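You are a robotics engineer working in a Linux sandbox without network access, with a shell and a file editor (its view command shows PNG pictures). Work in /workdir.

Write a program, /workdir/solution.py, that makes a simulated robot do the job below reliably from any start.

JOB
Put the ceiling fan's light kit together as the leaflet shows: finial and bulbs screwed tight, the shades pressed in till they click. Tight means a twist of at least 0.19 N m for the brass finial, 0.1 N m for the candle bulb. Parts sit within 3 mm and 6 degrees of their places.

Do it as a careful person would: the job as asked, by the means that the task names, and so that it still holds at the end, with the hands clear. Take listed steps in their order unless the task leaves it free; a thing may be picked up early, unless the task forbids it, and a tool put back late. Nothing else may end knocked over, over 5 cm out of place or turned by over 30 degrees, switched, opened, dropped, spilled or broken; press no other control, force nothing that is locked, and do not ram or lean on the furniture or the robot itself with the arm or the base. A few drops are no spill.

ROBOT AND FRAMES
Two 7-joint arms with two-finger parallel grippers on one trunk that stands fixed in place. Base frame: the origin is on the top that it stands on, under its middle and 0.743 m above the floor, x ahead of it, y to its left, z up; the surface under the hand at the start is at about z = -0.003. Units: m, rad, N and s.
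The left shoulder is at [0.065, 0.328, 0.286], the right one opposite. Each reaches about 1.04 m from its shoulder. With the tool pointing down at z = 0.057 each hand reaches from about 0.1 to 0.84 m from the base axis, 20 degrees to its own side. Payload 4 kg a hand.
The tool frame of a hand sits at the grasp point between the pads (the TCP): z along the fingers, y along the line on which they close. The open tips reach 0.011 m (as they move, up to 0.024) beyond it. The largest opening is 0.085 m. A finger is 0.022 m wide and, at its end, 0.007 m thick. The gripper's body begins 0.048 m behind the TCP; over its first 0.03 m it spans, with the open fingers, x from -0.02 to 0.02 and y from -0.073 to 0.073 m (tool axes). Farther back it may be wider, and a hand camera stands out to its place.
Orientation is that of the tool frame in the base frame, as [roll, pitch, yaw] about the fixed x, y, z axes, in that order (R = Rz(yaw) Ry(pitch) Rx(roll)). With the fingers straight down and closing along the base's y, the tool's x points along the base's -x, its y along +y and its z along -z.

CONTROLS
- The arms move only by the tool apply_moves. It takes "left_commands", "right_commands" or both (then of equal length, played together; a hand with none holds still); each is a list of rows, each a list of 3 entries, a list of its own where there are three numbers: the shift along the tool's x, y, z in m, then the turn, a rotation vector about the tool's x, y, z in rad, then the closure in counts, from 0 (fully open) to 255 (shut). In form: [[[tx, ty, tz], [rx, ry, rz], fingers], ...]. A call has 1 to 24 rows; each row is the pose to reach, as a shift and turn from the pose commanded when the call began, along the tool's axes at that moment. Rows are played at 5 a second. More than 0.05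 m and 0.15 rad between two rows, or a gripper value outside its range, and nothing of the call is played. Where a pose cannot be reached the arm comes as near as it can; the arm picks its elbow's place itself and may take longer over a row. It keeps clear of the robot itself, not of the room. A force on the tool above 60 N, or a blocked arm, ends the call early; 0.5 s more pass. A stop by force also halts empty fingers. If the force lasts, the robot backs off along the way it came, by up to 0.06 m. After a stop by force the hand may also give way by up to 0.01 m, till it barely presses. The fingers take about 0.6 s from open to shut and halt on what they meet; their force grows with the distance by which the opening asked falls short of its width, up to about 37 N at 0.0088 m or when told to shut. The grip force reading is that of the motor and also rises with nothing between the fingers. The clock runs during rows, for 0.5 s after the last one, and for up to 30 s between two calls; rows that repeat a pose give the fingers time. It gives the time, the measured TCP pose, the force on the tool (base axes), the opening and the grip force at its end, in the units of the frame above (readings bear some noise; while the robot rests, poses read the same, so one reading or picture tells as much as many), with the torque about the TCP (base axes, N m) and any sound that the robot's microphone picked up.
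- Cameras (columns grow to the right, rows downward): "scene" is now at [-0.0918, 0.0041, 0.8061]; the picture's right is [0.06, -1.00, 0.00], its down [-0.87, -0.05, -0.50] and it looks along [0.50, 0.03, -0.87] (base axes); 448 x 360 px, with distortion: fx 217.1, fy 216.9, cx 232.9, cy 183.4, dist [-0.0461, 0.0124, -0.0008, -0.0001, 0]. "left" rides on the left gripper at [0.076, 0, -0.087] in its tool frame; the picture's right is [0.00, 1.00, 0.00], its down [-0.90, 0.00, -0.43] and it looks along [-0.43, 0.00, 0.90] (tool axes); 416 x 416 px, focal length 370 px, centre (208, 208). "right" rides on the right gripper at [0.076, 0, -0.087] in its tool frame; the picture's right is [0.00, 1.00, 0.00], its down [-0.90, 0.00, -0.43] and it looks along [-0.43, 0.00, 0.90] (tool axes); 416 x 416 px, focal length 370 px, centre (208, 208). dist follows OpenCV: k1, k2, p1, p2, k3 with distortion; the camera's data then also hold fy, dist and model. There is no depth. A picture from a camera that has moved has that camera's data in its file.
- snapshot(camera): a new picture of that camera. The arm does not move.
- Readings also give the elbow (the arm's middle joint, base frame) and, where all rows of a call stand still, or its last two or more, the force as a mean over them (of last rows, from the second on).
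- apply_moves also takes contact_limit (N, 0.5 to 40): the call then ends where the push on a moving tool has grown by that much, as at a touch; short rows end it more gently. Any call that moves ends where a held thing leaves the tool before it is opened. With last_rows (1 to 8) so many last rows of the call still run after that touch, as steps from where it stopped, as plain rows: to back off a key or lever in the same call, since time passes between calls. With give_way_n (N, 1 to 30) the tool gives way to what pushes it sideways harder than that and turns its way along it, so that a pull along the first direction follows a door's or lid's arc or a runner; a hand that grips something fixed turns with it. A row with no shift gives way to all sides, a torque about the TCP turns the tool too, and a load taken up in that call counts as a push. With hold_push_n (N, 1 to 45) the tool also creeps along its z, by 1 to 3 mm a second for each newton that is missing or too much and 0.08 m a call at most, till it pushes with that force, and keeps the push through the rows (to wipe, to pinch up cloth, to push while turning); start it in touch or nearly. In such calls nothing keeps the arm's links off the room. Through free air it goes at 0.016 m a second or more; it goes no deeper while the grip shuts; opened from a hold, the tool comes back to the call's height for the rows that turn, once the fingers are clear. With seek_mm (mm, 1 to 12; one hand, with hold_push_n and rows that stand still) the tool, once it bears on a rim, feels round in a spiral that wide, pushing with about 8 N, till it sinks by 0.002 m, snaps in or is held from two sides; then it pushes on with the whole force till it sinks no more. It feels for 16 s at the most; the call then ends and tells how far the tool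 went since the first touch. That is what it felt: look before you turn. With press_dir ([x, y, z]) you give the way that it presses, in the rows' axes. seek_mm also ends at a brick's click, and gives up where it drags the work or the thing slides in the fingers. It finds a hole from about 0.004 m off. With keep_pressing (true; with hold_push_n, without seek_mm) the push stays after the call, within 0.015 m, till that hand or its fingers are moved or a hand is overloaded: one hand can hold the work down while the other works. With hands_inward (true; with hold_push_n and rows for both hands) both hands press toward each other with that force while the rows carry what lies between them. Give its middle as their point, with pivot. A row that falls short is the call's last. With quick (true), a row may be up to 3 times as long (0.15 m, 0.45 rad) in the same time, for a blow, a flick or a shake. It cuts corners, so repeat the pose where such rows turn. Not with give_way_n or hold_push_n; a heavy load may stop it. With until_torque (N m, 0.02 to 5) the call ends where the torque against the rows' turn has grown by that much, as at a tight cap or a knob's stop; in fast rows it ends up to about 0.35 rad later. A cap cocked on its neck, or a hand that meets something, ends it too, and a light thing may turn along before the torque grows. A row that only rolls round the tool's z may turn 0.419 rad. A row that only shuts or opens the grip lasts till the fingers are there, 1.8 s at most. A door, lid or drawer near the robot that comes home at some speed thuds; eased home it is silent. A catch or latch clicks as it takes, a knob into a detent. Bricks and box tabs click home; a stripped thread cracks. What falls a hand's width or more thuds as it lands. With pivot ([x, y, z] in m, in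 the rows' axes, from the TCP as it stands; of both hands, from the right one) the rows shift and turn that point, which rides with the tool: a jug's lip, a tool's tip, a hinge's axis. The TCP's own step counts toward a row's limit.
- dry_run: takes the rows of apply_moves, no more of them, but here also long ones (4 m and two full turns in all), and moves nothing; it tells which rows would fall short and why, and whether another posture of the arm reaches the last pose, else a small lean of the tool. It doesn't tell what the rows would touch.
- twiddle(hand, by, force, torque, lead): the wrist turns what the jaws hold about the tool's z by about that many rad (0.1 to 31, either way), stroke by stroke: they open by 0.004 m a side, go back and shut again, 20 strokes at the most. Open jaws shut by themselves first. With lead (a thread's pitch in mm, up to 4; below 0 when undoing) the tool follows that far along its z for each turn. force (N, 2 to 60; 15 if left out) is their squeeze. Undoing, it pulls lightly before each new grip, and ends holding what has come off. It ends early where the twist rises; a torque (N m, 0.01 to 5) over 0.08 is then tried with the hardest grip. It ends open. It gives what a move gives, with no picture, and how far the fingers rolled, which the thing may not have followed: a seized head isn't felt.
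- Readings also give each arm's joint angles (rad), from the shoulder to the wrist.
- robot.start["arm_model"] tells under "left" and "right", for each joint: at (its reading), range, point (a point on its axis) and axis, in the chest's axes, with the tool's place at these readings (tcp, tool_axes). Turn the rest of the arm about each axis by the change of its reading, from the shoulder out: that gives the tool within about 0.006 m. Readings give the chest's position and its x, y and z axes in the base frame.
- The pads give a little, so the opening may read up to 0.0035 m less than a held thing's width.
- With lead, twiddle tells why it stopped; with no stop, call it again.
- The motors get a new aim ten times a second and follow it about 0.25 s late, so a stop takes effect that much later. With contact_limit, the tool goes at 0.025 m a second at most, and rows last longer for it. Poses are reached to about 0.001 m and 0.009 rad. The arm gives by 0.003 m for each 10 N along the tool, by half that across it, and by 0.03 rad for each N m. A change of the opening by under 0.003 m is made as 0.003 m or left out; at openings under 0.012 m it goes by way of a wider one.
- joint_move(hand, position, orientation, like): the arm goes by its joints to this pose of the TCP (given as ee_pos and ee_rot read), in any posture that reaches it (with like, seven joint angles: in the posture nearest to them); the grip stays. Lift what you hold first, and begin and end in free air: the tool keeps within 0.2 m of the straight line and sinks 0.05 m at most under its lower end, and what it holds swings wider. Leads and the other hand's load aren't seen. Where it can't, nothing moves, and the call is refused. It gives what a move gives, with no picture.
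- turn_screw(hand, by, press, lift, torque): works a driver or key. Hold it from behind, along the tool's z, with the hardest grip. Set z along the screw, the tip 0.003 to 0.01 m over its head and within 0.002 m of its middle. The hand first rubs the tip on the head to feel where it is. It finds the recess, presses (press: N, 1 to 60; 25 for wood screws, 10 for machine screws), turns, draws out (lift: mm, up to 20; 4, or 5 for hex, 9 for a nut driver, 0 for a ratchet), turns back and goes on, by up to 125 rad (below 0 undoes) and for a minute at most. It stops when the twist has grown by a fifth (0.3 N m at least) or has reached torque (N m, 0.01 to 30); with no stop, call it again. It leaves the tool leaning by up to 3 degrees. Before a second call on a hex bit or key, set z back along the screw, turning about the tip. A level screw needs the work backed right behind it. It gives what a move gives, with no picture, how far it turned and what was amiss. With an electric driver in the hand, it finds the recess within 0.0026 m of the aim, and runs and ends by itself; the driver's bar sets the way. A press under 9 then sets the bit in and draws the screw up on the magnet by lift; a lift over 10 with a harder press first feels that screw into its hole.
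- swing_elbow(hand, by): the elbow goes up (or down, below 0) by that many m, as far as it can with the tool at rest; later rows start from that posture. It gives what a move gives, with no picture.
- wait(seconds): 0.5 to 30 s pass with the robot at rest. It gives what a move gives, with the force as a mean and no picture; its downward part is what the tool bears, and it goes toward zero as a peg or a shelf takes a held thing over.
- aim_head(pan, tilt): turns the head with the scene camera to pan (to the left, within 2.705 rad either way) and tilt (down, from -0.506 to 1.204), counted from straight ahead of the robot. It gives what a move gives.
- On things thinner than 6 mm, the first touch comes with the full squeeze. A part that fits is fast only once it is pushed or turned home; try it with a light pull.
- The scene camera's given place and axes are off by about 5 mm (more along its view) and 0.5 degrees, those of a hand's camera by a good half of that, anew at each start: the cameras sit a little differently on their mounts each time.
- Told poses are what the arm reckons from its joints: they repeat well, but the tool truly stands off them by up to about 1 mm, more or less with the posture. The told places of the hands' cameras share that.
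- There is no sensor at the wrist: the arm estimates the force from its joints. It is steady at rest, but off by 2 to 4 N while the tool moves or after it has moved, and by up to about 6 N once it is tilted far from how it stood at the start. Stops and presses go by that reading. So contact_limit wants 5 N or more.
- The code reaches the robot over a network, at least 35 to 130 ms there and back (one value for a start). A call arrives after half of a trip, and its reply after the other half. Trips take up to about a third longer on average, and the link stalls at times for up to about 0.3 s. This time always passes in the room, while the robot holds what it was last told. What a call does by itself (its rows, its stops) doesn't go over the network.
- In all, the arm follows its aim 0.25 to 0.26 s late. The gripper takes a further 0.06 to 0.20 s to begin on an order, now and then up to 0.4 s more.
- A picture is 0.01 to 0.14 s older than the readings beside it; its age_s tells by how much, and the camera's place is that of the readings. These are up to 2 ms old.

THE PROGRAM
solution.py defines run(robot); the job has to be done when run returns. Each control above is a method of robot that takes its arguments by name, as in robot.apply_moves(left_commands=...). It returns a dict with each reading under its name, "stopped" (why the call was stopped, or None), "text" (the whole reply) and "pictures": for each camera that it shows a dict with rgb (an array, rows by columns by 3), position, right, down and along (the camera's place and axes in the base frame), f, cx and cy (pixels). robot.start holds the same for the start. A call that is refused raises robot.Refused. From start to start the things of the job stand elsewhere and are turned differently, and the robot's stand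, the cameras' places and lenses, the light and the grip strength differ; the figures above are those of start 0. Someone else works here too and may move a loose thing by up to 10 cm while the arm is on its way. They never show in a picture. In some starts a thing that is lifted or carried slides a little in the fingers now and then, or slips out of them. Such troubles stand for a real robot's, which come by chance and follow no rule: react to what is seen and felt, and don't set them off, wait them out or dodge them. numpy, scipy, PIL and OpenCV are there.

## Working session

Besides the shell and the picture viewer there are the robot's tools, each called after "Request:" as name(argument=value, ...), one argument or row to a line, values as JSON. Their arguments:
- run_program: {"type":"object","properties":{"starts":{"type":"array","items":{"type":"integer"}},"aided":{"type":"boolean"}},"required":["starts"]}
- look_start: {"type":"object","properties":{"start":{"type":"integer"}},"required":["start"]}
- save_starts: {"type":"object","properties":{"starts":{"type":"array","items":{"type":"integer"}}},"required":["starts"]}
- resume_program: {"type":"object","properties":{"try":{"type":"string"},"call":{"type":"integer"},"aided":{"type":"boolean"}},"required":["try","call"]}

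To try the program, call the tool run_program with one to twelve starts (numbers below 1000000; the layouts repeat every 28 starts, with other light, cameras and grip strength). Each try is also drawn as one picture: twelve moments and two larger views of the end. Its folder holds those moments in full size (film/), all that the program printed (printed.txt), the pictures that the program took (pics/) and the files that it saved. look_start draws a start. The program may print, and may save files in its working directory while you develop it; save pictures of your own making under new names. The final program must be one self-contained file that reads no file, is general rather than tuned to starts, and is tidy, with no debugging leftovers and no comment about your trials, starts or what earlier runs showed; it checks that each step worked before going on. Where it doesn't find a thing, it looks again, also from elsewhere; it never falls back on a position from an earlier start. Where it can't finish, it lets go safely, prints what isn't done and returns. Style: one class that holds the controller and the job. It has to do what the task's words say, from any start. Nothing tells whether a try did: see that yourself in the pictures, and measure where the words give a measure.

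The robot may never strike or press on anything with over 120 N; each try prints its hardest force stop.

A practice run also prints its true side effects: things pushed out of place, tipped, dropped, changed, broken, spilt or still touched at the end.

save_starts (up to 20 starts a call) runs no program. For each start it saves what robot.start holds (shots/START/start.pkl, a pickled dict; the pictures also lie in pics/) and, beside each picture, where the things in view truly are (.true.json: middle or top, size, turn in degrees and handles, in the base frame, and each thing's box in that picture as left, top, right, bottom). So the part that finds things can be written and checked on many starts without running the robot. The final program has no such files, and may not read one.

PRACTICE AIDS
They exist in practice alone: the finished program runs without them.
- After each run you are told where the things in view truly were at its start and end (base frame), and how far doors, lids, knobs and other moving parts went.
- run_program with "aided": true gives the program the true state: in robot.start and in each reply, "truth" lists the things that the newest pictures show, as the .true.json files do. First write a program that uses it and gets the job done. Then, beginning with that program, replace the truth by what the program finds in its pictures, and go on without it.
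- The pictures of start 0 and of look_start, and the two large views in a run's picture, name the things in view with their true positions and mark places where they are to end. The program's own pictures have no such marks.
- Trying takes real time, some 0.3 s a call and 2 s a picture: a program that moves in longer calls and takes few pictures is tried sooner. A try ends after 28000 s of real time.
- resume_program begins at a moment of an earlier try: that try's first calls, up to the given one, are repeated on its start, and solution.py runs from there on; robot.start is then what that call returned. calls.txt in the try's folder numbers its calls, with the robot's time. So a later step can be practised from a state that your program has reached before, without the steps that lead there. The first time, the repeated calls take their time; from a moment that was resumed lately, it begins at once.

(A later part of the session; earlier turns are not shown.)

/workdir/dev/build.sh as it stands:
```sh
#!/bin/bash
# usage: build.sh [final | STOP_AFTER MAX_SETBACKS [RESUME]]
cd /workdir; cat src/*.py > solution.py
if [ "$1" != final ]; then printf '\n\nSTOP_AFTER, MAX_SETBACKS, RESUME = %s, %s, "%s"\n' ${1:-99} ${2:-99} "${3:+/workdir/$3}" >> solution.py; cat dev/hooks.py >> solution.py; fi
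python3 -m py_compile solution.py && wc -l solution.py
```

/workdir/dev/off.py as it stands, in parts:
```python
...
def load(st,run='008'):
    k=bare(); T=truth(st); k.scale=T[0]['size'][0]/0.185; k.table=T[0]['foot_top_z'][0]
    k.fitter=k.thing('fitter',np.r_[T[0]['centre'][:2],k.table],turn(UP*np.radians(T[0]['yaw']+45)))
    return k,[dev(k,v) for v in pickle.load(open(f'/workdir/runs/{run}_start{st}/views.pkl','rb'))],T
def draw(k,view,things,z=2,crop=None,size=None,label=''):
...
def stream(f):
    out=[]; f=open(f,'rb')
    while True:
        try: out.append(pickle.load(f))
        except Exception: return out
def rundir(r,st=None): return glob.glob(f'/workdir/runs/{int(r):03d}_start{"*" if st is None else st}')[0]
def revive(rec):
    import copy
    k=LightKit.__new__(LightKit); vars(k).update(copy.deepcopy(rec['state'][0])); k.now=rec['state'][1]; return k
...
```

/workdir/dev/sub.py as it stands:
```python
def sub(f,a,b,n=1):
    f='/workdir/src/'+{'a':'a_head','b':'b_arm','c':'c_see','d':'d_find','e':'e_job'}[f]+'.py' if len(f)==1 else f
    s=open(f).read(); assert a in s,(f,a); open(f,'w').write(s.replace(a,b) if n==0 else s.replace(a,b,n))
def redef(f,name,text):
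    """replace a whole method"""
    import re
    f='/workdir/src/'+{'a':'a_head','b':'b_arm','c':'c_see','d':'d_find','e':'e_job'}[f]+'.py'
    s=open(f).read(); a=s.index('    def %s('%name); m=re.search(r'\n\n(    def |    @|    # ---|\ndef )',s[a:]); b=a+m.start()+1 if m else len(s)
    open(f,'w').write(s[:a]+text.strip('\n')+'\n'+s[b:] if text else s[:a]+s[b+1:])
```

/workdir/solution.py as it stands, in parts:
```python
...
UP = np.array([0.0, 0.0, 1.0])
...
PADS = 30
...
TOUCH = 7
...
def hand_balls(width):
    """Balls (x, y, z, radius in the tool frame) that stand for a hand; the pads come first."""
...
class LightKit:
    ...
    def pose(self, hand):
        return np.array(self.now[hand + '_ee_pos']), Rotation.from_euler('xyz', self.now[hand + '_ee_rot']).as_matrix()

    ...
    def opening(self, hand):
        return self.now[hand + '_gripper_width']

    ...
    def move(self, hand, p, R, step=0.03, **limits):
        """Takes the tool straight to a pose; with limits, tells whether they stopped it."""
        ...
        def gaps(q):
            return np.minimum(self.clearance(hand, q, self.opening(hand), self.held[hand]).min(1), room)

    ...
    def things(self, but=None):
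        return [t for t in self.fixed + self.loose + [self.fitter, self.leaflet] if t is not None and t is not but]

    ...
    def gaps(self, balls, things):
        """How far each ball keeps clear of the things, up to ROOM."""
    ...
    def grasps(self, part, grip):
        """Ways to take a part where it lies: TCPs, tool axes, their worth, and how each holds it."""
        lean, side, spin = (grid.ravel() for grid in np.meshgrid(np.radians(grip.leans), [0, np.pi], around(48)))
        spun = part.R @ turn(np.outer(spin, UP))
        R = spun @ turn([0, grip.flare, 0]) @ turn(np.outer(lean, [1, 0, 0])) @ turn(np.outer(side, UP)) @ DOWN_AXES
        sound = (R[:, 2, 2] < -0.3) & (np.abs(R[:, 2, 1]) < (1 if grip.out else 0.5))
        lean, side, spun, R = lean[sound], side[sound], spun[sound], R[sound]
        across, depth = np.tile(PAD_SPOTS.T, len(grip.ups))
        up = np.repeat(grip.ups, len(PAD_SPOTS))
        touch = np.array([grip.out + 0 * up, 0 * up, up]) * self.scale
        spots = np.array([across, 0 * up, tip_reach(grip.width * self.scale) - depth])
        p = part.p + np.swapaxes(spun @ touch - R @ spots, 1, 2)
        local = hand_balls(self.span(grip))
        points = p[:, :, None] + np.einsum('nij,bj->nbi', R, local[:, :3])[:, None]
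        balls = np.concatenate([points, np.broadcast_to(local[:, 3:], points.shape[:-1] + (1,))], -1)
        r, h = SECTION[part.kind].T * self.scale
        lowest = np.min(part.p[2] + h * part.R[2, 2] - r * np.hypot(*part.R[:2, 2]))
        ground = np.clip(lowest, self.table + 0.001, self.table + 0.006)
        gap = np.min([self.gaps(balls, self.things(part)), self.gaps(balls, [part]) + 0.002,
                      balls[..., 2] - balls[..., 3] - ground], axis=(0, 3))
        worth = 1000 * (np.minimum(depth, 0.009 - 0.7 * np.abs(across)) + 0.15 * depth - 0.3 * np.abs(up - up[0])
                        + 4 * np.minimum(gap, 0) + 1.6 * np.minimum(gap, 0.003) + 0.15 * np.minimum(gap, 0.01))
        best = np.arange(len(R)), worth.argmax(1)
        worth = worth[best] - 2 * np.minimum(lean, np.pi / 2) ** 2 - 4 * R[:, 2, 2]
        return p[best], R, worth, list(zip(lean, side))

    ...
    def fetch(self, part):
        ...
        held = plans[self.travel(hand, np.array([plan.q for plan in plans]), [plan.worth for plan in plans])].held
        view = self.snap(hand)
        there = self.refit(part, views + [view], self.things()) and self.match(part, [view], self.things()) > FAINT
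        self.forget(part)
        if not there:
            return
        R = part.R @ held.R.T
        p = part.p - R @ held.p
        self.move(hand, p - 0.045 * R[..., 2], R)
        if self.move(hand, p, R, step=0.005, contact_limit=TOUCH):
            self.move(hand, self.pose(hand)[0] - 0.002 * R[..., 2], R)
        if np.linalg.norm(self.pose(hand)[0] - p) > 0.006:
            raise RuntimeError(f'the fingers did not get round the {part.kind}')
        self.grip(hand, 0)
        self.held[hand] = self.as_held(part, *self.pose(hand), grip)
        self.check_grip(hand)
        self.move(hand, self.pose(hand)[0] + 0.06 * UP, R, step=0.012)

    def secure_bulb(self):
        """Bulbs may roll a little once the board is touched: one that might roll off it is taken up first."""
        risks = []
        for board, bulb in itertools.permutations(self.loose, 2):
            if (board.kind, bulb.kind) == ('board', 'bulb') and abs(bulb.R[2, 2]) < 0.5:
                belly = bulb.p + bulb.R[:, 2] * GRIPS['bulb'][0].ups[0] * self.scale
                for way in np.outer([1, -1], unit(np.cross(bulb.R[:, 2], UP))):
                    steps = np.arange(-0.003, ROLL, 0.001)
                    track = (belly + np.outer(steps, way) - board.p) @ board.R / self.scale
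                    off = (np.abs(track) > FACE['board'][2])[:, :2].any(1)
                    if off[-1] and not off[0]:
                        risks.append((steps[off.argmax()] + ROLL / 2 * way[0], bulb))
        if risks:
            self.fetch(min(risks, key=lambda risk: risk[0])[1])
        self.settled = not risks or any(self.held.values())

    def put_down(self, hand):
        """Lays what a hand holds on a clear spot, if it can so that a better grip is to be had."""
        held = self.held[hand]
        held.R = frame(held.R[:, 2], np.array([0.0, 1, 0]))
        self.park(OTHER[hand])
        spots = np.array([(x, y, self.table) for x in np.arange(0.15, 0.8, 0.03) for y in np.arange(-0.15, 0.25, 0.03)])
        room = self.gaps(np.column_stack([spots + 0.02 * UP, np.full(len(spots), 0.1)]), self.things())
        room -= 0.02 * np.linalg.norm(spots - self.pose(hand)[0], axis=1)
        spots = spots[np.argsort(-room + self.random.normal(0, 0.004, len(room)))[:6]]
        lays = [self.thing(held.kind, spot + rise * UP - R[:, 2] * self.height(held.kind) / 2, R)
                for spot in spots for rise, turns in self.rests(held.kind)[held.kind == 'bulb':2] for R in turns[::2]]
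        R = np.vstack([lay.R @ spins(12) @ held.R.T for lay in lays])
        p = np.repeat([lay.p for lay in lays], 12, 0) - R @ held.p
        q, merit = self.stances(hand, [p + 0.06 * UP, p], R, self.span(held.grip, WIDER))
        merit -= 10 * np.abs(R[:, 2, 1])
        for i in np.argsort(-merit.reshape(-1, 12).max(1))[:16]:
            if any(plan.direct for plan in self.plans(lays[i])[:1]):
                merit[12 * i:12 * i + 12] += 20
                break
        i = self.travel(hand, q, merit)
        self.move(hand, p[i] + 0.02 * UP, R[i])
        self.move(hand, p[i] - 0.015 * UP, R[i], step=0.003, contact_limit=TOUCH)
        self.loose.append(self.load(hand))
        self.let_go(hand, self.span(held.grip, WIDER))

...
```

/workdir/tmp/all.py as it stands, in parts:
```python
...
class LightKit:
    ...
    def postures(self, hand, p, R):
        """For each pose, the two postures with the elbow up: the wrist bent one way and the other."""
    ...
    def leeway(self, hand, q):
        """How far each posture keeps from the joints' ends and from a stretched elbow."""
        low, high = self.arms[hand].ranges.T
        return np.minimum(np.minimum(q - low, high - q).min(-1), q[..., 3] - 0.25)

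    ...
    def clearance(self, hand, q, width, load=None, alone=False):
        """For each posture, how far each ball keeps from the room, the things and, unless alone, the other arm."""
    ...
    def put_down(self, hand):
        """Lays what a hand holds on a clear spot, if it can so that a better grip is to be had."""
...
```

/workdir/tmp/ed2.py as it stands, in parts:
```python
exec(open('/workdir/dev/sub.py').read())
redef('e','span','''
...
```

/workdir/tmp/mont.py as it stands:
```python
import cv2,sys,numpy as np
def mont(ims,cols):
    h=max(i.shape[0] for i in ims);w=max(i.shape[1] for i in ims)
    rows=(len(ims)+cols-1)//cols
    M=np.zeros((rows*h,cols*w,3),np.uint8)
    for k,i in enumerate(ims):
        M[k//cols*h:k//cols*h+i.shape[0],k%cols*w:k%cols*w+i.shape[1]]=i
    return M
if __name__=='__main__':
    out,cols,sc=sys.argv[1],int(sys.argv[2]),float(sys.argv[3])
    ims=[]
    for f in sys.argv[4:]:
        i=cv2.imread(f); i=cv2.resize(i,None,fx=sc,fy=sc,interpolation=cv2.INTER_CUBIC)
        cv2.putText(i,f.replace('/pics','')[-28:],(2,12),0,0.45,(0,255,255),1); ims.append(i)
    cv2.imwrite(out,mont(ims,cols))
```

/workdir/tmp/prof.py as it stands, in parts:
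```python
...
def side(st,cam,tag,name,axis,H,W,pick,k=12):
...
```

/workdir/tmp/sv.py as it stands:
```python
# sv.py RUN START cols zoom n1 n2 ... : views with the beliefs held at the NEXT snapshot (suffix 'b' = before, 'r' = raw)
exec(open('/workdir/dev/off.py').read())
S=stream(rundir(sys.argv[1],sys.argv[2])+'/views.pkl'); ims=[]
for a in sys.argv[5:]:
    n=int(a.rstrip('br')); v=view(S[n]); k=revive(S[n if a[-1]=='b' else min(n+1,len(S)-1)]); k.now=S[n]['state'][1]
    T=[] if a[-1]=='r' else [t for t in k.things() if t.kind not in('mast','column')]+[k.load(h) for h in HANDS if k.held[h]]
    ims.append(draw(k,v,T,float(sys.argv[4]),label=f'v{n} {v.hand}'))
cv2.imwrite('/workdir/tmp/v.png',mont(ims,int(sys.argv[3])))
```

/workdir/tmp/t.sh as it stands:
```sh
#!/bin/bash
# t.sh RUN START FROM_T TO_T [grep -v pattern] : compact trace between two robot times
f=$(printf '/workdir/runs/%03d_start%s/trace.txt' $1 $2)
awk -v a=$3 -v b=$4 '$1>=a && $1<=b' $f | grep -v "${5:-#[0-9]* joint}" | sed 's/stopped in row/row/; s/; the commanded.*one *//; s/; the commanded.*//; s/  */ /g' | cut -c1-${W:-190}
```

```bash
cd /workdir && W=170 tmp/t.sh 43 36 195 262 "#[0-9]* joint\|found no\|snap\|off\|fitter" | grep "refit\|fetch" | head -12; python3 tmp/sv.py 43 36 3 1.0 16 17 18b; cat > tmp/dbg.py <<'E'
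exec(open('/workdir/dev/off.py').read())
S=stream(rundir(43,1)+'/views.pkl')
r=[r for r in S if r['state'][0]['held']['left']][0]; k=revive(r); h=k.held['left']; print(h.p,h.R[:,2])
def tr(hand,q,m): print(np.isfinite(m).sum(),m.max(),np.isfinite(m).reshape(6,-1).sum(1)); raise RuntimeError
k.travel=tr; k.park=lambda h:None
for i in range(4):
    try: k.put_down('left')
    except RuntimeError: pass
E
python3 tmp/dbg.py
```

```text
 200.5 48 refit <bulb [0.1714 0.2273 0.0194] [ 0. -1. 0.05] 0.75 err[-0.4 -0.3 -1.4]> [v16 v17 v18] True
 204.8 48 !fetch RuntimeError('the fingers did not get round the bulb')
 233.0 49 >fetch <bulb [0.2663 0.0639 0.0207] [-1. -0.04 0.08] 0.65 err[-85.3 21.1 -2.7]>
 254.2 50 refit <bulb [0.1918 0.0944 0.02 ] [-0.61 0.79 0.08] 0.69 err[-10.8 -9.4 -2. ]> [v21 v22] False
 254.2 50 refit <bulb [0.2663 0.0639 0.0207] [-1. -0.04 0.08] 0.65 err[-85.3 21.1 -2.7]> [v21 v22] False
 254.2 51 >fetch <cover [0.2888 0.2619 0.0143] [ 0.04 -0.01 1. ] 0.77 err[ 0.2 1.1 -1.3]>
[0.0471 0.0001 0.0254] [-0.9652 -0.0011 -0.2614]
1 17.514884103701338 [0 0 0 0 0 1]
1 17.514884103701338 [0 0 0 0 0 1]
1 17.514884103701338 [0 0 0 0 0 1]
0 -inf [0 0 0 0 0 0]
```

View /workdir/tmp/v.png

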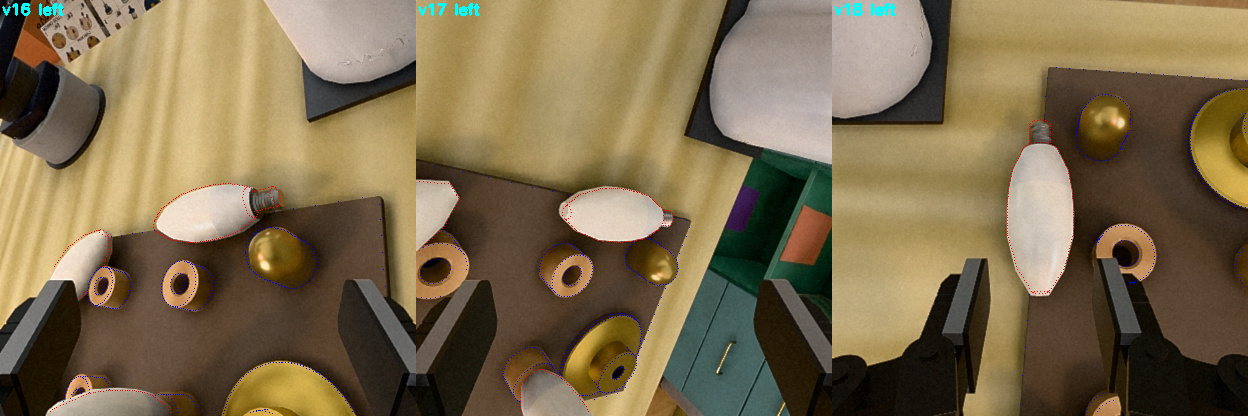

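```bash
cd /workdir && cat >> tmp/dbg.py <<'E'
st=k.stances
def s2(hand,stops,R,w,**kw):
    if len(R)==1080:
        print(stops[1][::180,:2].round(2).tolist())
        q=np.array([k.postures(hand,p,R) for p in stops]); able=(k.leeway(hand,q).min(0)>0.12)&(R[:,2,2]<-0.9); print(able.sum())
        g=k.clearance(hand,q[1][able],w,alone=True); print(g.min(1)[:10],g.argmin(1)[:10],k.floor)
    return st(hand,stops,R,w,**kw)
k.stances=s2
try: k.put_down('left')
except RuntimeError: pass
E
python3 tmp/dbg.py | tail -4
```

```text
[[0.79, -0.16], [0.79, -0.13], [0.79, -0.1], [0.76, -0.13], [0.73, -0.16], [0.76, -0.16]]
0
[] [] -0.004716426506366632
0 -inf [0 0 0 0 0 0]
```

```bash
cd /workdir && cat > tmp/ed3.py <<'E'
exec(open('/workdir/dev/sub.py').read())
sub('e','''        room = self.gaps(np.column_stack([spots + 0.02 * UP, np.full(len(spots), 0.1)]), self.things())
        room -= 0.02 * np.linalg''','''        spots = spots[np.abs(np.linalg.norm(spots - self.arms[hand].base, axis=1) - 0.55) < 0.22]
        room = self.gaps(np.column_stack([spots + 0.02 * UP, np.full(len(spots), 0.08)]), self.things())
        room -= 0.03 * np.linalg''')
sub('e',"np.min([self.gaps(balls, self.things(part)), self","np.min([self.gaps(balls, self.things(part)) - 0.0015, self")
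sub('e','''        if self.move(hand, p, R, step=0.005, contact_limit=TOUCH):
            self.move(hand, self.pose(hand)[0] - 0.002 * R[..., 2], R)
        if np.linalg.norm(self.pose(hand)[0] - p) > 0.006:
            raise RuntimeError(f'the fingers did not get round the {part.kind}')
''','''        self.reach_round(hand, part, p, R)
''')
sub('e','''    def secure_bulb(self):''','''    def reach_round(self, hand, part, p, R):
        """Slides the open fingers round a part; where one meets a neighbour, tries a little to the side."""
        asides = np.outer([-0.002, 0.002], R[:, 1])
        pads = hand_balls(self.opening(hand))[:PADS]
        room = [self.gaps(np.column_stack([p + aside + pads[:, :3] @ R.T, pads[:, 3]]), self.things()).min()
                for aside in asides]
        for aside in [0, *asides[np.argsort(room)[::-1]]]:
            short = (p - self.pose(hand)[0]) @ R[:, 2]
            self.move(hand, p + aside - min(short + 0.003, 0.045) * R[:, 2], R)
            self.move(hand, p + aside, R, step=0.005, contact_limit=TOUCH)
            if (p - self.pose(hand)[0]) @ R[:, 2] < 0.0035:
                return
        raise RuntimeError(f'the fingers did not get round the {part.kind}')

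    def secure_bulb(self):''')
sub('e',"        self.move(hand, p - 0.045 * R[..., 2], R)\n","")
E
python3 tmp/ed3.py && python3 tmp/dbg.py | head -5;  dev/build.sh 99 12 && cp solution.py bak/v044.py
```

```text
[0.0471 0.0001 0.0254] [-0.9652 -0.0011 -0.2614]
69 19.22176510104691 [11  6 12 12 14 14]
66 19.20601171329385 [14 12 11 12  6 11]
58 19.20601171329385 [14 12 11  6  4 11]
60 19.20601171329385 [12 11  6 11  6 14]
1419 solution.py
```

```bash
cd /workdir && wc -l src/*.py && cat dev/build.sh && cat dev/hooks.py && python -m pyflakes solution.py 2>&1 | head
```

```text
  184 src/a_head.py
  213 src/b_arm.py
  264 src/c_see.py
  206 src/d_find.py
  455 src/e_job.py
 1322 total
#!/bin/bash
# usage: build.sh [final | STOP_AFTER MAX_SETBACKS [RESUME]]
cd /workdir; cat src/*.py > solution.py
if [ "$1" != final ]; then printf '\n\nSTOP_AFTER, MAX_SETBACKS, RESUME = %s, %s, "%s"\n' ${1:-99} ${2:-99} "${3:+/workdir/$3}" >> solution.py; cat dev/hooks.py >> solution.py; fi
python3 -m py_compile solution.py && wc -l solution.py


# ---------------------------------------------------------------- DEV HOOKS
import pickle, time, copy, traceback
np.set_printoptions(precision=4, suppress=True, linewidth=200)
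_T = open('trace.txt', 'w'); _V = open('views.pkl', 'wb'); _D = [0]; _N = [0]; _TR = [None]; _C0 = time.process_time()
def _log(k, *a):
    print('%6.1f %5.0f ' % (k.now['t'], time.process_time() - _C0) + ' ' * _D[0] + ' '.join(str(x) for x in a), file=_T, flush=True)
def _fmt(k, x):
    if isinstance(x, Record):
        if hasattr(x, 'kind'):
            m = k.middle(x); e = ''
            c = [np.array(t['centre']) - m for t in (_TR[0] or []) if t['name'].endswith(x.kind)]
            if c: e = ' err' + str(np.round(min(c, key=np.linalg.norm) * 1e3, 1))
            return '<%s %s %s %.2f%s>' % (x.kind, m, np.round(x.R[:, 2 if x.kind in SECTION else 0], 2), x.score, e)
        if hasattr(x, 'rgb'): return 'v%d' % x.n
        if hasattr(x, 'direct'):
            if not hasattr(x, 'hand'): return 'noplan'
            R = x.part.R @ x.held.R.T
            return 'plan(%.1f %s direct=%s z=%s lean=%.0f)' % (x.worth, x.hand, x.direct, np.round(R[:, 2], 2), np.degrees(np.arccos(np.clip(-x.held.R[2, 2], -1, 1))))
        return 'rec'
    if isinstance(x, (list, tuple)): return '[' + ' '.join(_fmt(k, y) for y in x) + ']' if len(x) < 5 else '[..]'
    if isinstance(x, np.ndarray): return str(x) if x.size <= 7 else '.'
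    if isinstance(x, float): return '%.4f' % x
    return str(x)[:90]
def _wrap(name, post=None, pre=False):
    f = getattr(LightKit, name)
    def g(k, *a, **kw):
        if pre: _log(k, '>' + name, *[_fmt(k, x) for x in a]); _D[0] += 1
        try: r = f(k, *a, **kw)
        except Exception as e:
            _log(k, '!' + name, repr(e)[:300]); raise
        finally: _D[0] -= pre
        if post: post(k, r, *a, **kw)
        elif not pre or r is not None: _log(k, name, *[_fmt(k, x) for x in a], '->', _fmt(k, r))
        return r
    setattr(LightKit, name, g)
def _state(k): return {n: v for n, v in vars(k).items() if n not in ('robot', 'now')}, {n: v for n, v in k.now.items() if n != 'pictures'}
class _Spy:
    def __init__(s, r): s.r = r; s.n = 0
    def __getattr__(s, n):
        f = getattr(s.r, n)
        if n in ('start', 'Refused'): return f
        def g(**kw):
            s.last = f(**kw); s.n += 1; return s.last
        return g
def _snap(k, v, hand):
    v.n = _N[0]; _N[0] += 1; r = k.robot.last; _TR[0] = r.get('truth')
    pickle.dump(dict(n=v.n, hand=hand, pic=r['pictures'][hand], balls=v.balls, truth=r.get('truth'), state=_state(k)), _V); _V.flush()
    _log(k, 'snap', hand, 'v%d' % v.n, np.round(v.at, 3), np.round(v.axes[:, 2], 2))
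def _call(k, r, control, **kw):
    h = kw.get('hand') or ('left' if 'left_commands' in kw else 'right'); n = k.now
    e = ' dq %.2f' % np.abs(k.joints(h) - kw['like']).max() + ' q' + str(np.round(k.joints(h), 2)) if 'like' in kw else ' F%s M%s w%s rows%d' % (n[h + '_ft_force'], n[h + '_moment'][2], n[h + '_gripper_width'], len(kw.get(h + '_commands', [])))
    _log(k, '#%d' % k.robot.n, control[:5], h[0], n[h + '_ee_pos'], e, (r or '')[:110], n.get('heard') or '')
def _move(k, r, hand, p, R, **kw):
    e = k.pose(hand)[0] - p
    if np.linalg.norm(e) > 0.0008: _log(k, '   off', np.round(e * 1e3, 1))
_wrap('snap', _snap); _wrap('call', _call); _wrap('move', _move)
_find = LightKit.find; _refit = LightKit.refit
_wrap('refit', lambda k, r, t, views, *a, **kw: _log(k, 'refit', _fmt(k, t), _fmt(k, views), r))
_refit2 = LightKit.refit
def _quiet(k, *a):
    LightKit.refit = _refit
    try: return _find(k, *a)
    finally: LightKit.refit = _refit2
LightKit.find = _quiet
_wrap('find', lambda k, r, kind, *a: [_log(k, 'found', _fmt(k, t)) for t in r[:6]] or _log(k, 'found no', kind))
_wrap('plans', lambda k, r, part: _log(k, 'plans', _fmt(k, part), len(r), _fmt(k, r[:1])))
for _n in ('gauge', 'has_dropped', 'measure_load'): _wrap(_n)
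for _n in ('fetch', 'set_in', 'screw', 'press', 'put_down', 'take_stock', 'get_ready', 'search', 'hold_fitter', 'withdraw', 'let_go', 'secure_bulb'): _wrap(_n, pre=True)
_step = LightKit.next_step
def _next(k):
    pickle.dump(_state(k)[0], open('state%d.pkl' % k.robot.n, 'wb')); _log(k, 'STEP at call', k.robot.n, 'scale %.3f table %.4f' % (k.scale, k.table))
    if len(k.done) >= STOP_AFTER: raise SystemExit
    return _step(k)
LightKit.next_step = _next
_stock = LightKit.take_stock; _S = [0]
def _st(k):
    _S[0] += 1
    if _S[0] > MAX_SETBACKS: raise SystemExit
    return _stock(k)
LightKit.take_stock = _st
def run(robot):
    robot = _Spy(robot)
    if RESUME:
        k = LightKit.__new__(LightKit); vars(k).update(pickle.load(open(RESUME, 'rb'))); k.robot, k.now = robot, robot.start
        robot.n = int(RESUME.split('state')[-1][:-4])
        if 'left_ee_pos' not in k.now: k.now = robot.wait(seconds=0.5)
        LightKit.get_ready = lambda k: None
    else: k = LightKit(robot)
    try: k.assemble()
    except SystemExit: print('stopped early')
    except Exception: print(traceback.format_exc()[-120:]); _log(k, traceback.format_exc())
    print('t', k.now['t'], 'cpu %.0f' % (time.process_time() - _C0), 'calls', robot.n, 'pics', _N[0], 'undone', k.undone())
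python3.13: No module named pyflakes
```

```bash
cd /workdir && cat src/a_head.py src/b_arm.py
```

```text
"""Puts a ceiling fan's light kit together: cover, finial, four bulbs, four shades.

Every part is a solid of revolution, and is found by matching its outline to the edges in
the hands' pictures. One hand fetches a part and sets it in while the other watches. Then
one hand holds the fitter while the other screws, or a hand presses till the click.
"""
import contextlib
import itertools
from types import SimpleNamespace as Record

import cv2
import numpy as np
from scipy.sparse.csgraph import dijkstra
from scipy.spatial.distance import cdist
from scipy.spatial.transform import Rotation

HANDS = ('left', 'right')
OTHER = {'left': 'right', 'right': 'left'}
UP = np.array([0.0, 0.0, 1.0])
DOWN_AXES = np.array([[0.0, 1, 0], [1, 0, 0], [0, 0, -1]])
NO_BALLS = np.zeros((0, 4))

# Sections as (radius, height) in mm for a kit of scale 1, from below outward, up and inward.
SECTION = {name: np.array(points) / 1000 for name, points in {
    'hub': [(0, 0), (66.1, 0), (66.1, 6.9), (51.7, 12), (51.7, 37.5), (44.4, 47.7), (4, 47.7), (4, 83.7),
            (0, 83.7)],
    'cup': [(0, 39), (26.2, 39), (26.2, 53.7), (23.9, 53.7), (22.2, 50.8), (22.2, 41), (10.8, 41),
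            (10.8, 63.7), (5.9, 63.7), (5.9, 48), (0, 48)],
    'cover': [(5, 0), (35.9, 0), (35.9, 2.9), (33, 6), (16.9, 11), (16.9, 21.7), (5.2, 21.7), (5.2, 0)],
    'finial': [(0, 13), (4.6, 13), (4.6, 0), (12.9, 0), (12.9, 21.3), (11.7, 26.9), (8.3, 31.9),
               (3.9, 34.9), (0, 34.9)],
    'bulb': [(0, 0), (5.4, 0), (5.4, 14.9), (8.8, 14.9), (14, 26.8), (15.6, 37), (16, 47.9), (15.3, 59.7),
             (10.8, 74.9), (3.7, 85.8), (0, 85.8)],
    'shade': [(18, 0), (21.2, 0), (21.2, 15.4), (28, 24.3), (33.9, 34.6), (36.9, 62.3), (43.4, 83.8),
              (39.6, 83.8), (34.5, 62), (31, 34), (17.8, 15), (17.8, 0)],
    'holder': [(6, 0), (13.5, 0), (13.5, 16.4), (6.1, 16.4), (6.1, 0)],
    'column': [(0, 0), (47, 0), (47, 170), (70, 230), (70, 330), (0, 330)],
    'mast': [(0, 0), (62, 0), (62, 25), (45, 30), (45, 250), (20, 900), (0, 900)],
}.items()}
CUP_CIRCLE = 0.0942
SHADE_MOUTH = 0.0396
HOLDERS = np.array([(x, y, 0.0057) for x in (-0.0365, 0.0365) for y in (-0.0605, 0.015)])
# The leaflet on its stand and the bulbs' board: the corners of the face, and the section across x.
FACE = {'leaflet': np.array([(-0.21, 0, 0.003), (0.21, 0, 0.003), (0.21, -0.148, 0.26), (-0.21, -0.148, 0.26)]),
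        'board': np.array([(-1, -1, 1), (1, -1, 1), (1, 1, 1), (-1, 1, 1)]) * (0.08, 0.125, 0.006)}
PRISM = {'leaflet': np.array([(0, 0), (-0.152, 0.265), (-0.195, 0), (0, 0)]),
         'board': np.array([(-1, -1), (1, -1), (1, 1), (-1, 1), (-1, -1)]) * (0.125, 0.006)}

# The leaflet's steps: each kind of part with its seats, the stud (None) or the cups.
SEATS = {'cover': [None], 'finial': [None], 'bulb': range(4), 'shade': range(4)}
# How high over the fitter's foot a part's lower end is: where it first may touch, on the
# seat's rim, dropped in, and home.
RISE = {'cover': Record(top=0.0837, rim=0.056, dropped=0.0477, home=0.0477),
        'finial': Record(top=0.0837, rim=0.0837, dropped=0.0788, home=0.0694),
        'bulb': Record(top=0.0637, rim=0.0637, dropped=0.0554, home=0.049),
        'shade': Record(top=0.135, rim=0.052, dropped=0.0432, home=0.0422)}
THREAD = {'finial': 0.0015, 'bulb': 0.0025}
# Ways to grip a part: where the pads meet it (radius, heights), how thick it is there, how its
# wall flares, how much wider the fingers come, and by how many degrees the hand leans off its axis.
LEANS = (0, 20, 35, 45, 55, 65, 75, 90, 105, 120, 135, 150)
GRIPS = {'cover': [Record(out=0, ups=[0.0175], width=0.0338, flare=0, slack=0.009, leans=(0, 15, 30, 45))],
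         'finial': [Record(out=0, ups=[0.014], width=0.0258, flare=0, slack=0.006, leans=LEANS)],
         'bulb': [Record(out=0, ups=[0.048, 0.04, 0.056], width=0.032, flare=0, slack=0.005, leans=LEANS)],
         'shade': [Record(out=0.0383, ups=[0.073], width=0.004, flare=0.245, slack=0.016, leans=range(-60, 61, 15)),
                   Record(out=0, ups=[0.052], width=0.073, flare=0, slack=0.008, leans=LEANS[4:])]}
# Places on a pad: across it, and back from the finger's tip.
PAD_SPOTS = np.array([(0, 0.005), (0, 0.0065), (0, 0.008), (0, 0.011), (0, 0.015), (0.003, 0.008),
                      (-0.003, 0.008), (0.0045, 0.0065), (-0.0045, 0.0065), (0.006, 0.005), (-0.006, 0.005)])

# How far a first guess may be off along and about a thing's own axes, in m and rad.
SPREAD = {'fitter': [0.01, 0.01, 0.001, 0, 0, 0.1], 'leaflet': [0.02, 0.02, 0.002, 0, 0, 0.1],
          'board': [0.01, 0.01, 0.001, 0, 0, 0.05], 'cover': [0.005, 0.005, 0.004, 0.05, 0.05, 0],
          'finial': [0.004, 0.004, 0.004, 0.2, 0.2, 0], 'bulb': [0.005, 0.005, 0.005, 0.2, 0.2, 0],
          'shade': [0.005, 0.005, 0.004, 0.1, 0.1, 0]}
# How far from a thing's middle its colour is taken, and the ranges of its share of blue and its lightness.
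COLOUR = {'fitter': (0.025, (0, 0.6), (35, 255)), 'leaflet': (0.08, (0.55, 1), (35, 255)),
          'board': (0.06, (0, 1), (0, 170)), 'cover': (0.022, (0, 0.55), (35, 255)),
          'finial': (0.008, (0, 0.55), (35, 255)), 'bulb': (0.007, (0.72, 1), (130, 255)),
          'shade': (0.02, (0, 0.38), (35, 255))}
SEEN = 0.45
FAINT = 0.35
SEARCH_SPOTS = np.array([(0.2, 0.2, 0), (0.8, 0.2, 0), (0.5, 0.2, 0), (0.2, -0.1, 0), (0.8, -0.1, 0),
                         (0.5, -0.05, 0), (0, 0.16, 0), (0, -0.16, 0)])

OPEN = 0.085
WIDER = 0.004
PADS = 30
KNUCKLE = (0.019, 0.041)
ROOM = 0.025
ALOFT = 0.27
CEILING = 0.65
BACK = 0.06
CARRY = 0.165
TOUCH = 7
HARDEST = 44
TIGHT = 0.45
STROKE = 5.0
ROLL = 0.015
TUCKED = np.array([0, -0.75, 0, 2.2, 0, 1.35, 0])
JOINT_WEIGHTS = np.array([1, 1, 1, 0.7, 0.35, 0.4, 0.15])
CAMERA_AT = np.array([0.076, 0, -0.087])
CAMERA_AXES = np.array([[0, -0.9026, -0.4305], [1, 0, 0], [0, -0.4305, 0.9026]])


def unit(v):
    return v / (np.linalg.norm(v, axis=-1, keepdims=True) + 1e-12)


def turn(vector):
    return Rotation.from_rotvec(vector).as_matrix()


def rotation_vector(matrix):
    return Rotation.from_matrix(matrix).as_rotvec()


def level(angle):
    return np.stack([np.cos(angle), np.sin(angle), np.zeros_like(angle, float)], -1)


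def frame(z, x):
    """Axes with the given z, and with x as near to the given one as can be."""
    z = unit(z)
    x = unit(x - z * (z @ x))
    return np.column_stack([x, np.cross(z, x), z])


def around(count):
    return np.arange(count) * 2 * np.pi / count


def spins(count):
    return turn(np.outer(around(count), UP))


def righting(axis):
    """The shortest turn that sets an axis upright."""
    return turn(unit(np.cross(axis, UP)) * np.arccos(np.clip(axis[2], -1, 1)))


def beyond(polygon, x, y):
    """How far points lie outside a polygon; below zero inside. A side at x = 0 may be left out."""
    (x0, y0), (dx, dy) = polygon[:-1].T[..., None], np.diff(polygon, axis=0).T[..., None]
    x, y = x - x0, y - y0
    share = np.clip((x * dx + y * dy) / (dx * dx + dy * dy), 0, 1)
    crossings = np.sum(((y < 0) != (y < dy)) & ((x * dy < y * dx) == (dy > 0)), 0)
    return np.sqrt(np.min((x - share * dx) ** 2 + (y - share * dy) ** 2, 0)) * (1 - 2 * (crossings % 2))


def tip_reach(width):
    """How far the finger tips reach beyond the TCP at this opening."""
    return np.sqrt(0.0571 ** 2 - (width / 2 - 0.0054) ** 2) - 0.0324


def hand_balls(width):
    """Balls (x, y, z, radius in the tool frame) that stand for a hand; the pads come first."""
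    tip, half = tip_reach(width), width / 2
    balls = [(x, side * (half + 0.0035), tip - z, 0.0035) for side in (-1, 1)
             for x in (-0.008, 0, 0.008) for z in (0.003, 0.011, 0.019, 0.027, 0.035)]
    for side in (-1, 1):
        balls += [(0, side * (half + 0.011), tip - 0.036, 0.011),
                  (0, side * (half + 0.018), tip - 0.052, 0.017),
                  (0, side * (0.04 + width / 6), -0.068, 0.022)]
    return np.array(balls + [(0, 0, -0.076, 0.028), (0, 0, -0.11, 0.045), (0, 0, -0.16, 0.047),
                             (0.076, 0, -0.095, 0.033), (0.055, 0, -0.13, 0.03)])


class LightKit:
    """The controller and the job. A step that goes wrong raises RuntimeError and is tried anew."""

    def __init__(self, robot):
        self.robot, self.now = robot, robot.start
        self.arms = {hand: self.stretched_arm(hand) for hand in HANDS}
        self.closure = {hand: 0 for hand in HANDS}
        self.held = {hand: None for hand in HANDS}
        self.claimed = {hand: NO_BALLS for hand in HANDS}
        self.trail = {hand: [] for hand in HANDS}
        self.mount = {hand: np.zeros(6) for hand in HANDS}
        self.scale, self.table, self.floor = 1.0, 0.0, ALOFT
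        self.fixed = [self.thing('mast', np.zeros(3), np.eye(3))]
        self.fixed += [self.thing('column', arm.base * [1, 1, 0], np.eye(3)) for arm in self.arms.values()]
        self.fitter, self.leaflet, self.loose, self.mounted, self.done = None, None, [], {}, set()
        self.hints, self.clicked, self.settled, self.tries = [], False, False, 0
        self.random = np.random.default_rng(0)

    # ------------------------------------------------------------------ readings and moves

    def call(self, control, **arguments):
        self.now = getattr(self.robot, control)(**arguments)
        self.clicked |= any(word in str(self.now.get('heard')) for word in ('snap', 'click'))
        return self.now['stopped']

    def pose(self, hand):
        return np.array(self.now[hand + '_ee_pos']), Rotation.from_euler('xyz', self.now[hand + '_ee_rot']).as_matrix()

    def joints(self, hand):
        return np.array(self.now[hand + '_joint angles'])

    def opening(self, hand):
        return self.now[hand + '_gripper_width']

    def play(self, hand, shifts, twists, **limits):
        rows = [[shift.tolist(), twist.tolist(), self.closure[hand]] for shift, twist in zip(shifts, twists)]
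        return self.call('apply_moves', **{hand + '_commands': rows}, **limits)

    def grip(self, hand, width):
        closure = int(np.clip(round(255 * (1 - width / OPEN)), 0, 255))
        if closure != self.closure[hand]:
            self.closure[hand] = closure
            self.play(hand, np.zeros((2, 3)), np.zeros((2, 3)))

    def move(self, hand, p, R, step=0.03, **limits):
        """Takes the tool straight to a pose; with limits, tells whether they stopped it."""
        here, axes = self.pose(hand)
        shift, twist = axes.T @ (p - here), rotation_vector(axes.T @ R)
        count = int(np.clip(np.ceil(max(np.linalg.norm(shift) / step, np.linalg.norm(twist) / 0.12)), 1, 24))
        shares = np.arange(1, count + 1)[:, None] / count
        stopped = self.play(hand, shares * shift, shares * twist, **limits)
        self.check_grip(hand)
        if stopped and not limits:
            raise RuntimeError(f'the {hand} arm was stopped: {stopped}')
        return stopped

    def check_grip(self, hand):
        part = self.held[hand]
        width = part.grip.width * self.scale if part else 0
        if part and not max(width - 0.007, 0.0015) < self.opening(hand) < width + 0.007:
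            self.held[hand] = None
            self.hints.append(self.pose(hand)[0])
            raise RuntimeError(f'the {part.kind} is not between the fingers')

    # ------------------------------------------------------------------ the arms' geometry

    def stretched_arm(self, hand):
        """An arm's joint axes and links with all its joints at zero, when it points straight up."""
        model = {key: np.array(value) for key, value in self.now['arm_model'][hand].items()}
        R, axes, links = np.eye(3), [], []
        for at, axis, link in zip(model['at'], model['axis'], np.diff(np.vstack([model['point'], model['tcp']]), axis=0)):
            R = R @ turn(-at * axis)
            axes.append(np.round(R @ axis))
            links.append(R @ link)
        return Record(base=model['point'][0] + self.now['chest position'], axes=np.array(axes),
                      links=np.array(links), tool=R @ model['tool_axes'].T, ranges=model['range'])

    def links(self, hand, q):
        """For each posture, the places of the joints and the TCP, and the tool's axes."""
        arm = self.arms[hand]
        R, points = np.eye(3), [np.tile(arm.base, (len(q), 1))]
        for angles, axis, link in zip(q.T, arm.axes, arm.links):
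            R = R @ turn(np.outer(angles, axis))
            points.append(points[-1] + R @ link)
        return np.stack(points, 1), R @ arm.tool

    def postures(self, hand, p, R):
        """For each pose, the two postures with the elbow up: the wrist bent one way and the other."""
        arm = self.arms[hand]
        neck, upper, fore, wrist = np.add.reduceat(arm.links[:, 2], [0, 1, 3, 5])
        x, y, z = (p - wrist * R[..., 2] - arm.base - neck * UP).T
        elbow = np.arccos(np.clip((x * x + y * y + z * z - upper ** 2 - fore ** 2) / (2 * upper * fore), -1, 1))
        swing = np.arctan2(y, x)
        lean = np.arctan2(np.hypot(x, y), z) - np.arctan2(fore * np.sin(elbow), upper + fore * np.cos(elbow))
        rest = turn(np.outer(-lean - elbow, [0, 1, 0])) @ turn(np.outer(-swing, UP)) @ R @ arm.tool.T
        return arm.axes.sum(1) * np.array([
            np.column_stack([swing, lean, 0 * x, elbow, np.arctan2(way * rest[:, 1, 2], way * rest[:, 0, 2]),
                             way * np.arccos(np.clip(rest[:, 2, 2], -1, 1)),
                             np.arctan2(way * rest[:, 2, 1], -way * rest[:, 2, 0])]) for way in (1, -1)])

    def leeway(self, hand, q):
        """How far each posture keeps from the joints' ends and from a stretched elbow."""
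        low, high = self.arms[hand].ranges.T
        return np.minimum(np.minimum(q - low, high - q).min(-1), q[..., 3] - 0.25)

    def arm_balls(self, hand, q, width, load=None):
        """For each posture, balls that stand for the hand, what it holds and the arm."""
        joints, R = self.links(hand, q)
        local = hand_balls(width)
        for section, p, axes in self.solids(load) if load else []:
            skin = (section[:, :1, None] * level(around(6)) + section[:, 1:, None] * UP).reshape(-1, 3)
            local = np.vstack([local, np.column_stack([p + skin @ axes.T, np.full(len(skin), 0.004)])])
        points, radii = [joints[:, 7:] + np.einsum('nij,bj->nbi', R, local[:, :3])], [local[:, 3]]
        for first, last, shares, sizes in ((1, 3, (0.42, 0.6, 0.8, 1), (0.06, 0.055, 0.07, 0.08)),
                                           (3, 5, (0.25, 0.5, 0.75, 1), (0.065, 0.05, 0.05, 0.065)),
                                           (5, 7, (0.17, 0.33), (0.055, 0.045))):
            points.append(joints[:, [first]] + np.array(shares)[:, None] * (joints[:, [last]] - joints[:, [first]]))
            radii.append(sizes)
        return np.dstack([np.hstack(points), np.tile(np.concatenate(radii), (len(q), 1))])

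    def standing_balls(self, hand, load=None):
        return self.arm_balls(hand, self.joints(hand)[None], self.opening(hand), load)[0]

    def clearance(self, hand, q, width, load=None, alone=False):
        """For each posture, how far each ball keeps from the room, the things and, unless alone, the other arm."""
        balls, joints = self.arm_balls(hand, q, width, load), self.links(hand, q)[0]
        ground = np.interp(balls[..., 1], [-0.36, -0.28, 0.55, 0.7], [ALOFT, self.floor, self.floor, ALOFT])
        gap = np.minimum(self.gaps(balls, self.things()), balls[..., 2] - balls[..., 3] - ground)
        upper_arm = np.linspace(joints[:, 1], joints[:, 3], 6, axis=1)
        gap[:, -1] = np.minimum(gap[:, -1], np.linalg.norm(upper_arm - joints[:, 7:], axis=2).min(1) - 0.135)
        if not alone:
            other = np.vstack([self.standing_balls(OTHER[hand], self.held[OTHER[hand]]), self.claimed[OTHER[hand]]])
            apart = (cdist(balls.reshape(-1, 4)[:, :3], other[:, :3]) - other[:, 3]).min(1)
            gap = np.minimum(gap, apart.reshape(gap.shape) - balls[..., 3] - 0.01)
        return gap

    def stances(self, hand, stops, R, width, alone=True, overlap=0.0):
        """Rates tool axes with which the hand is to pass straight through some stops.

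        Gives for each the posture at its first stop, and its merit: 0 at best, and minus
        infinity where it can't be done. The pads may seem to overlap things by that much.
        """
        q = np.array([self.postures(hand, np.broadcast_to(p, (len(R), 3)), R) for p in stops])
        leeway = self.leeway(hand, q).min(0)
        able = (leeway > 0.12) & (np.ptp(q, axis=0).max(-1) < 1.2)
        merit = np.full(able.shape, -np.inf)
        if able.any():
            gap = np.min([self.clearance(hand, at[able], width, alone=alone) for at in q], 0)
            clear = (gap[:, :PADS].min(1) > -overlap) & (gap[:, PADS:].min(1) > 0.001)
            merit[able] = np.where(clear, 100 * (gap[:, PADS + 7:].min(1) - ROOM), -np.inf)
        merit -= 5 * np.maximum(0.5 - leeway, 0) + 10 * np.maximum(0.4 - np.abs(q[..., 5]).min(0), 0)
        merit -= 0.5 * np.linalg.norm((q[0] - self.joints(hand)) * JOINT_WEIGHTS, axis=-1)
        behind_mast = -np.sign(self.arms[hand].base[1]) * self.arms[hand].axes[0, 2] * q[0, ..., 0] > 1.75
        merit -= 20 * behind_mast
        return q[0][merit.argmax(0), np.arange(len(R))], merit.max(0)

    # ------------------------------------------------------------------ ways through the air

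    def route(self, hand, goal, room):
        """Postures through which the arm gets to the goal with that much room to spare, if any."""
        def gaps(q):
            return np.minimum(self.clearance(hand, q, self.opening(hand), self.held[hand]).min(1), room)

        def passable(one, two):
            count = 3 + int(np.abs((nodes[one] - nodes[two]) * JOINT_WEIGHTS).sum() / 0.04)
            gap = gaps(np.linspace(nodes[one], nodes[two], count))
            return gap.min() > min(gap[0], gap[-1]) - 0.004

        ends = np.array([self.joints(hand), goal])
        joints, R = self.links(hand, ends)
        vias = [self.postures(hand, joints[:, 7] + lift * UP - back * R[..., 2], R).reshape(-1, 7)
                for lift, back in ((0.05, 0), (0.12, 0), (0.22, 0), (0.03, 0.07), (0.1, 0.1))]
        vias.append(np.linspace(*ends, 150) + self.random.normal(size=(150, 7)) * [0.4, 0.35, 0, 0.35, 0.5, 0.5, 0.7])
        vias.append(ends * [1, 0, 0, 0, 0, 0, 1] + TUCKED * self.arms[hand].axes.sum(1))
        vias = np.vstack(vias + self.trail[hand][-12:])
        vias = vias[(self.leeway(hand, vias) > 0.1) & (self.links(hand, vias)[0][:, 7, 2] < CEILING)]
        nodes = np.vstack([ends, vias[gaps(vias) > room - 0.004]])
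        costs, passed = cdist(nodes * JOINT_WEIGHTS, nodes * JOINT_WEIGHTS) + 0.2, set()
        for _ in range(600):
            lengths, onward = dijkstra(costs, indices=1, return_predecessors=True)
            if np.isinf(lengths[0]):
                break
            path = [0]
            while path[-1] != 1 and ((path[-1], onward[path[-1]]) in passed or passable(path[-1], onward[path[-1]])):
                passed.add((path[-1], onward[path[-1]]))
                path.append(onward[path[-1]])
            if path[-1] == 1:
                return list(nodes[path[1:]])
            costs[path[-1], onward[path[-1]]] = costs[onward[path[-1]], path[-1]] = np.inf
        return []

    def swing(self, hand, goal, halvings=3):
        """Moves the joints evenly to a posture, in legs on which the tool goes nearly straight.

        Tells whether the robot would go that way.
        """
        q = np.linspace(self.joints(hand), goal, 9)
        joints, R = self.links(hand, q)
        tcp = joints[:, 7]
        sinks = min(tcp[0, 2], tcp[-1, 2]) - tcp[:, 2].min()
        strays = np.linalg.norm(tcp - np.linspace(tcp[0], tcp[-1], 9), axis=1).max()
        if not halvings or sinks < 0.035 and strays < 0.15:
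            with contextlib.suppress(self.robot.Refused):
                stopped = self.call('joint_move', hand=hand, position=tcp[-1].tolist(), like=goal.tolist(),
                                    orientation=Rotation.from_matrix(R[-1]).as_euler('xyz').tolist())
                self.check_grip(hand)
                if stopped:
                    raise RuntimeError(f'the {hand} arm was stopped: {stopped}')
                return True
        return halvings > 0 and self.swing(hand, q[4], halvings - 1) and self.swing(hand, goal, halvings - 1)

    def travel(self, hand, goals, merits=(0.0,)):
        """Goes to the best of the postures to which there is a way, and tells which that is."""
        for room in np.linspace(ROOM, ROOM / 2, 6) if np.isfinite(merits).any() else []:
            choice = int(np.argmax(merits))
            way = self.route(hand, goals[choice], room)
            self.trail[hand] += way
            if way and all(self.swing(hand, posture) for posture in way):
                return choice
            merits = merits - 8 * np.exp(-4 * np.sum(((goals - goals[choice]) * JOINT_WEIGHTS) ** 2, 1))
        raise RuntimeError(f'there is no clear way for the {hand} arm')

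    def park(self, hand):
        """Takes an arm up and out to its own side."""
        arm = self.arms[hand]
        rest = np.array([0.55 * np.sign(arm.base[1]), -0.1, 0, 1.5, 0, 1.6, 0]) * arm.axes.sum(1)
        rest[6] = np.clip(self.joints(hand)[6], -2, 2)
        self.claimed[hand] = NO_BALLS
        if np.abs(self.joints(hand) - rest).max() > 0.2:
            self.travel(hand, rest[None])
```

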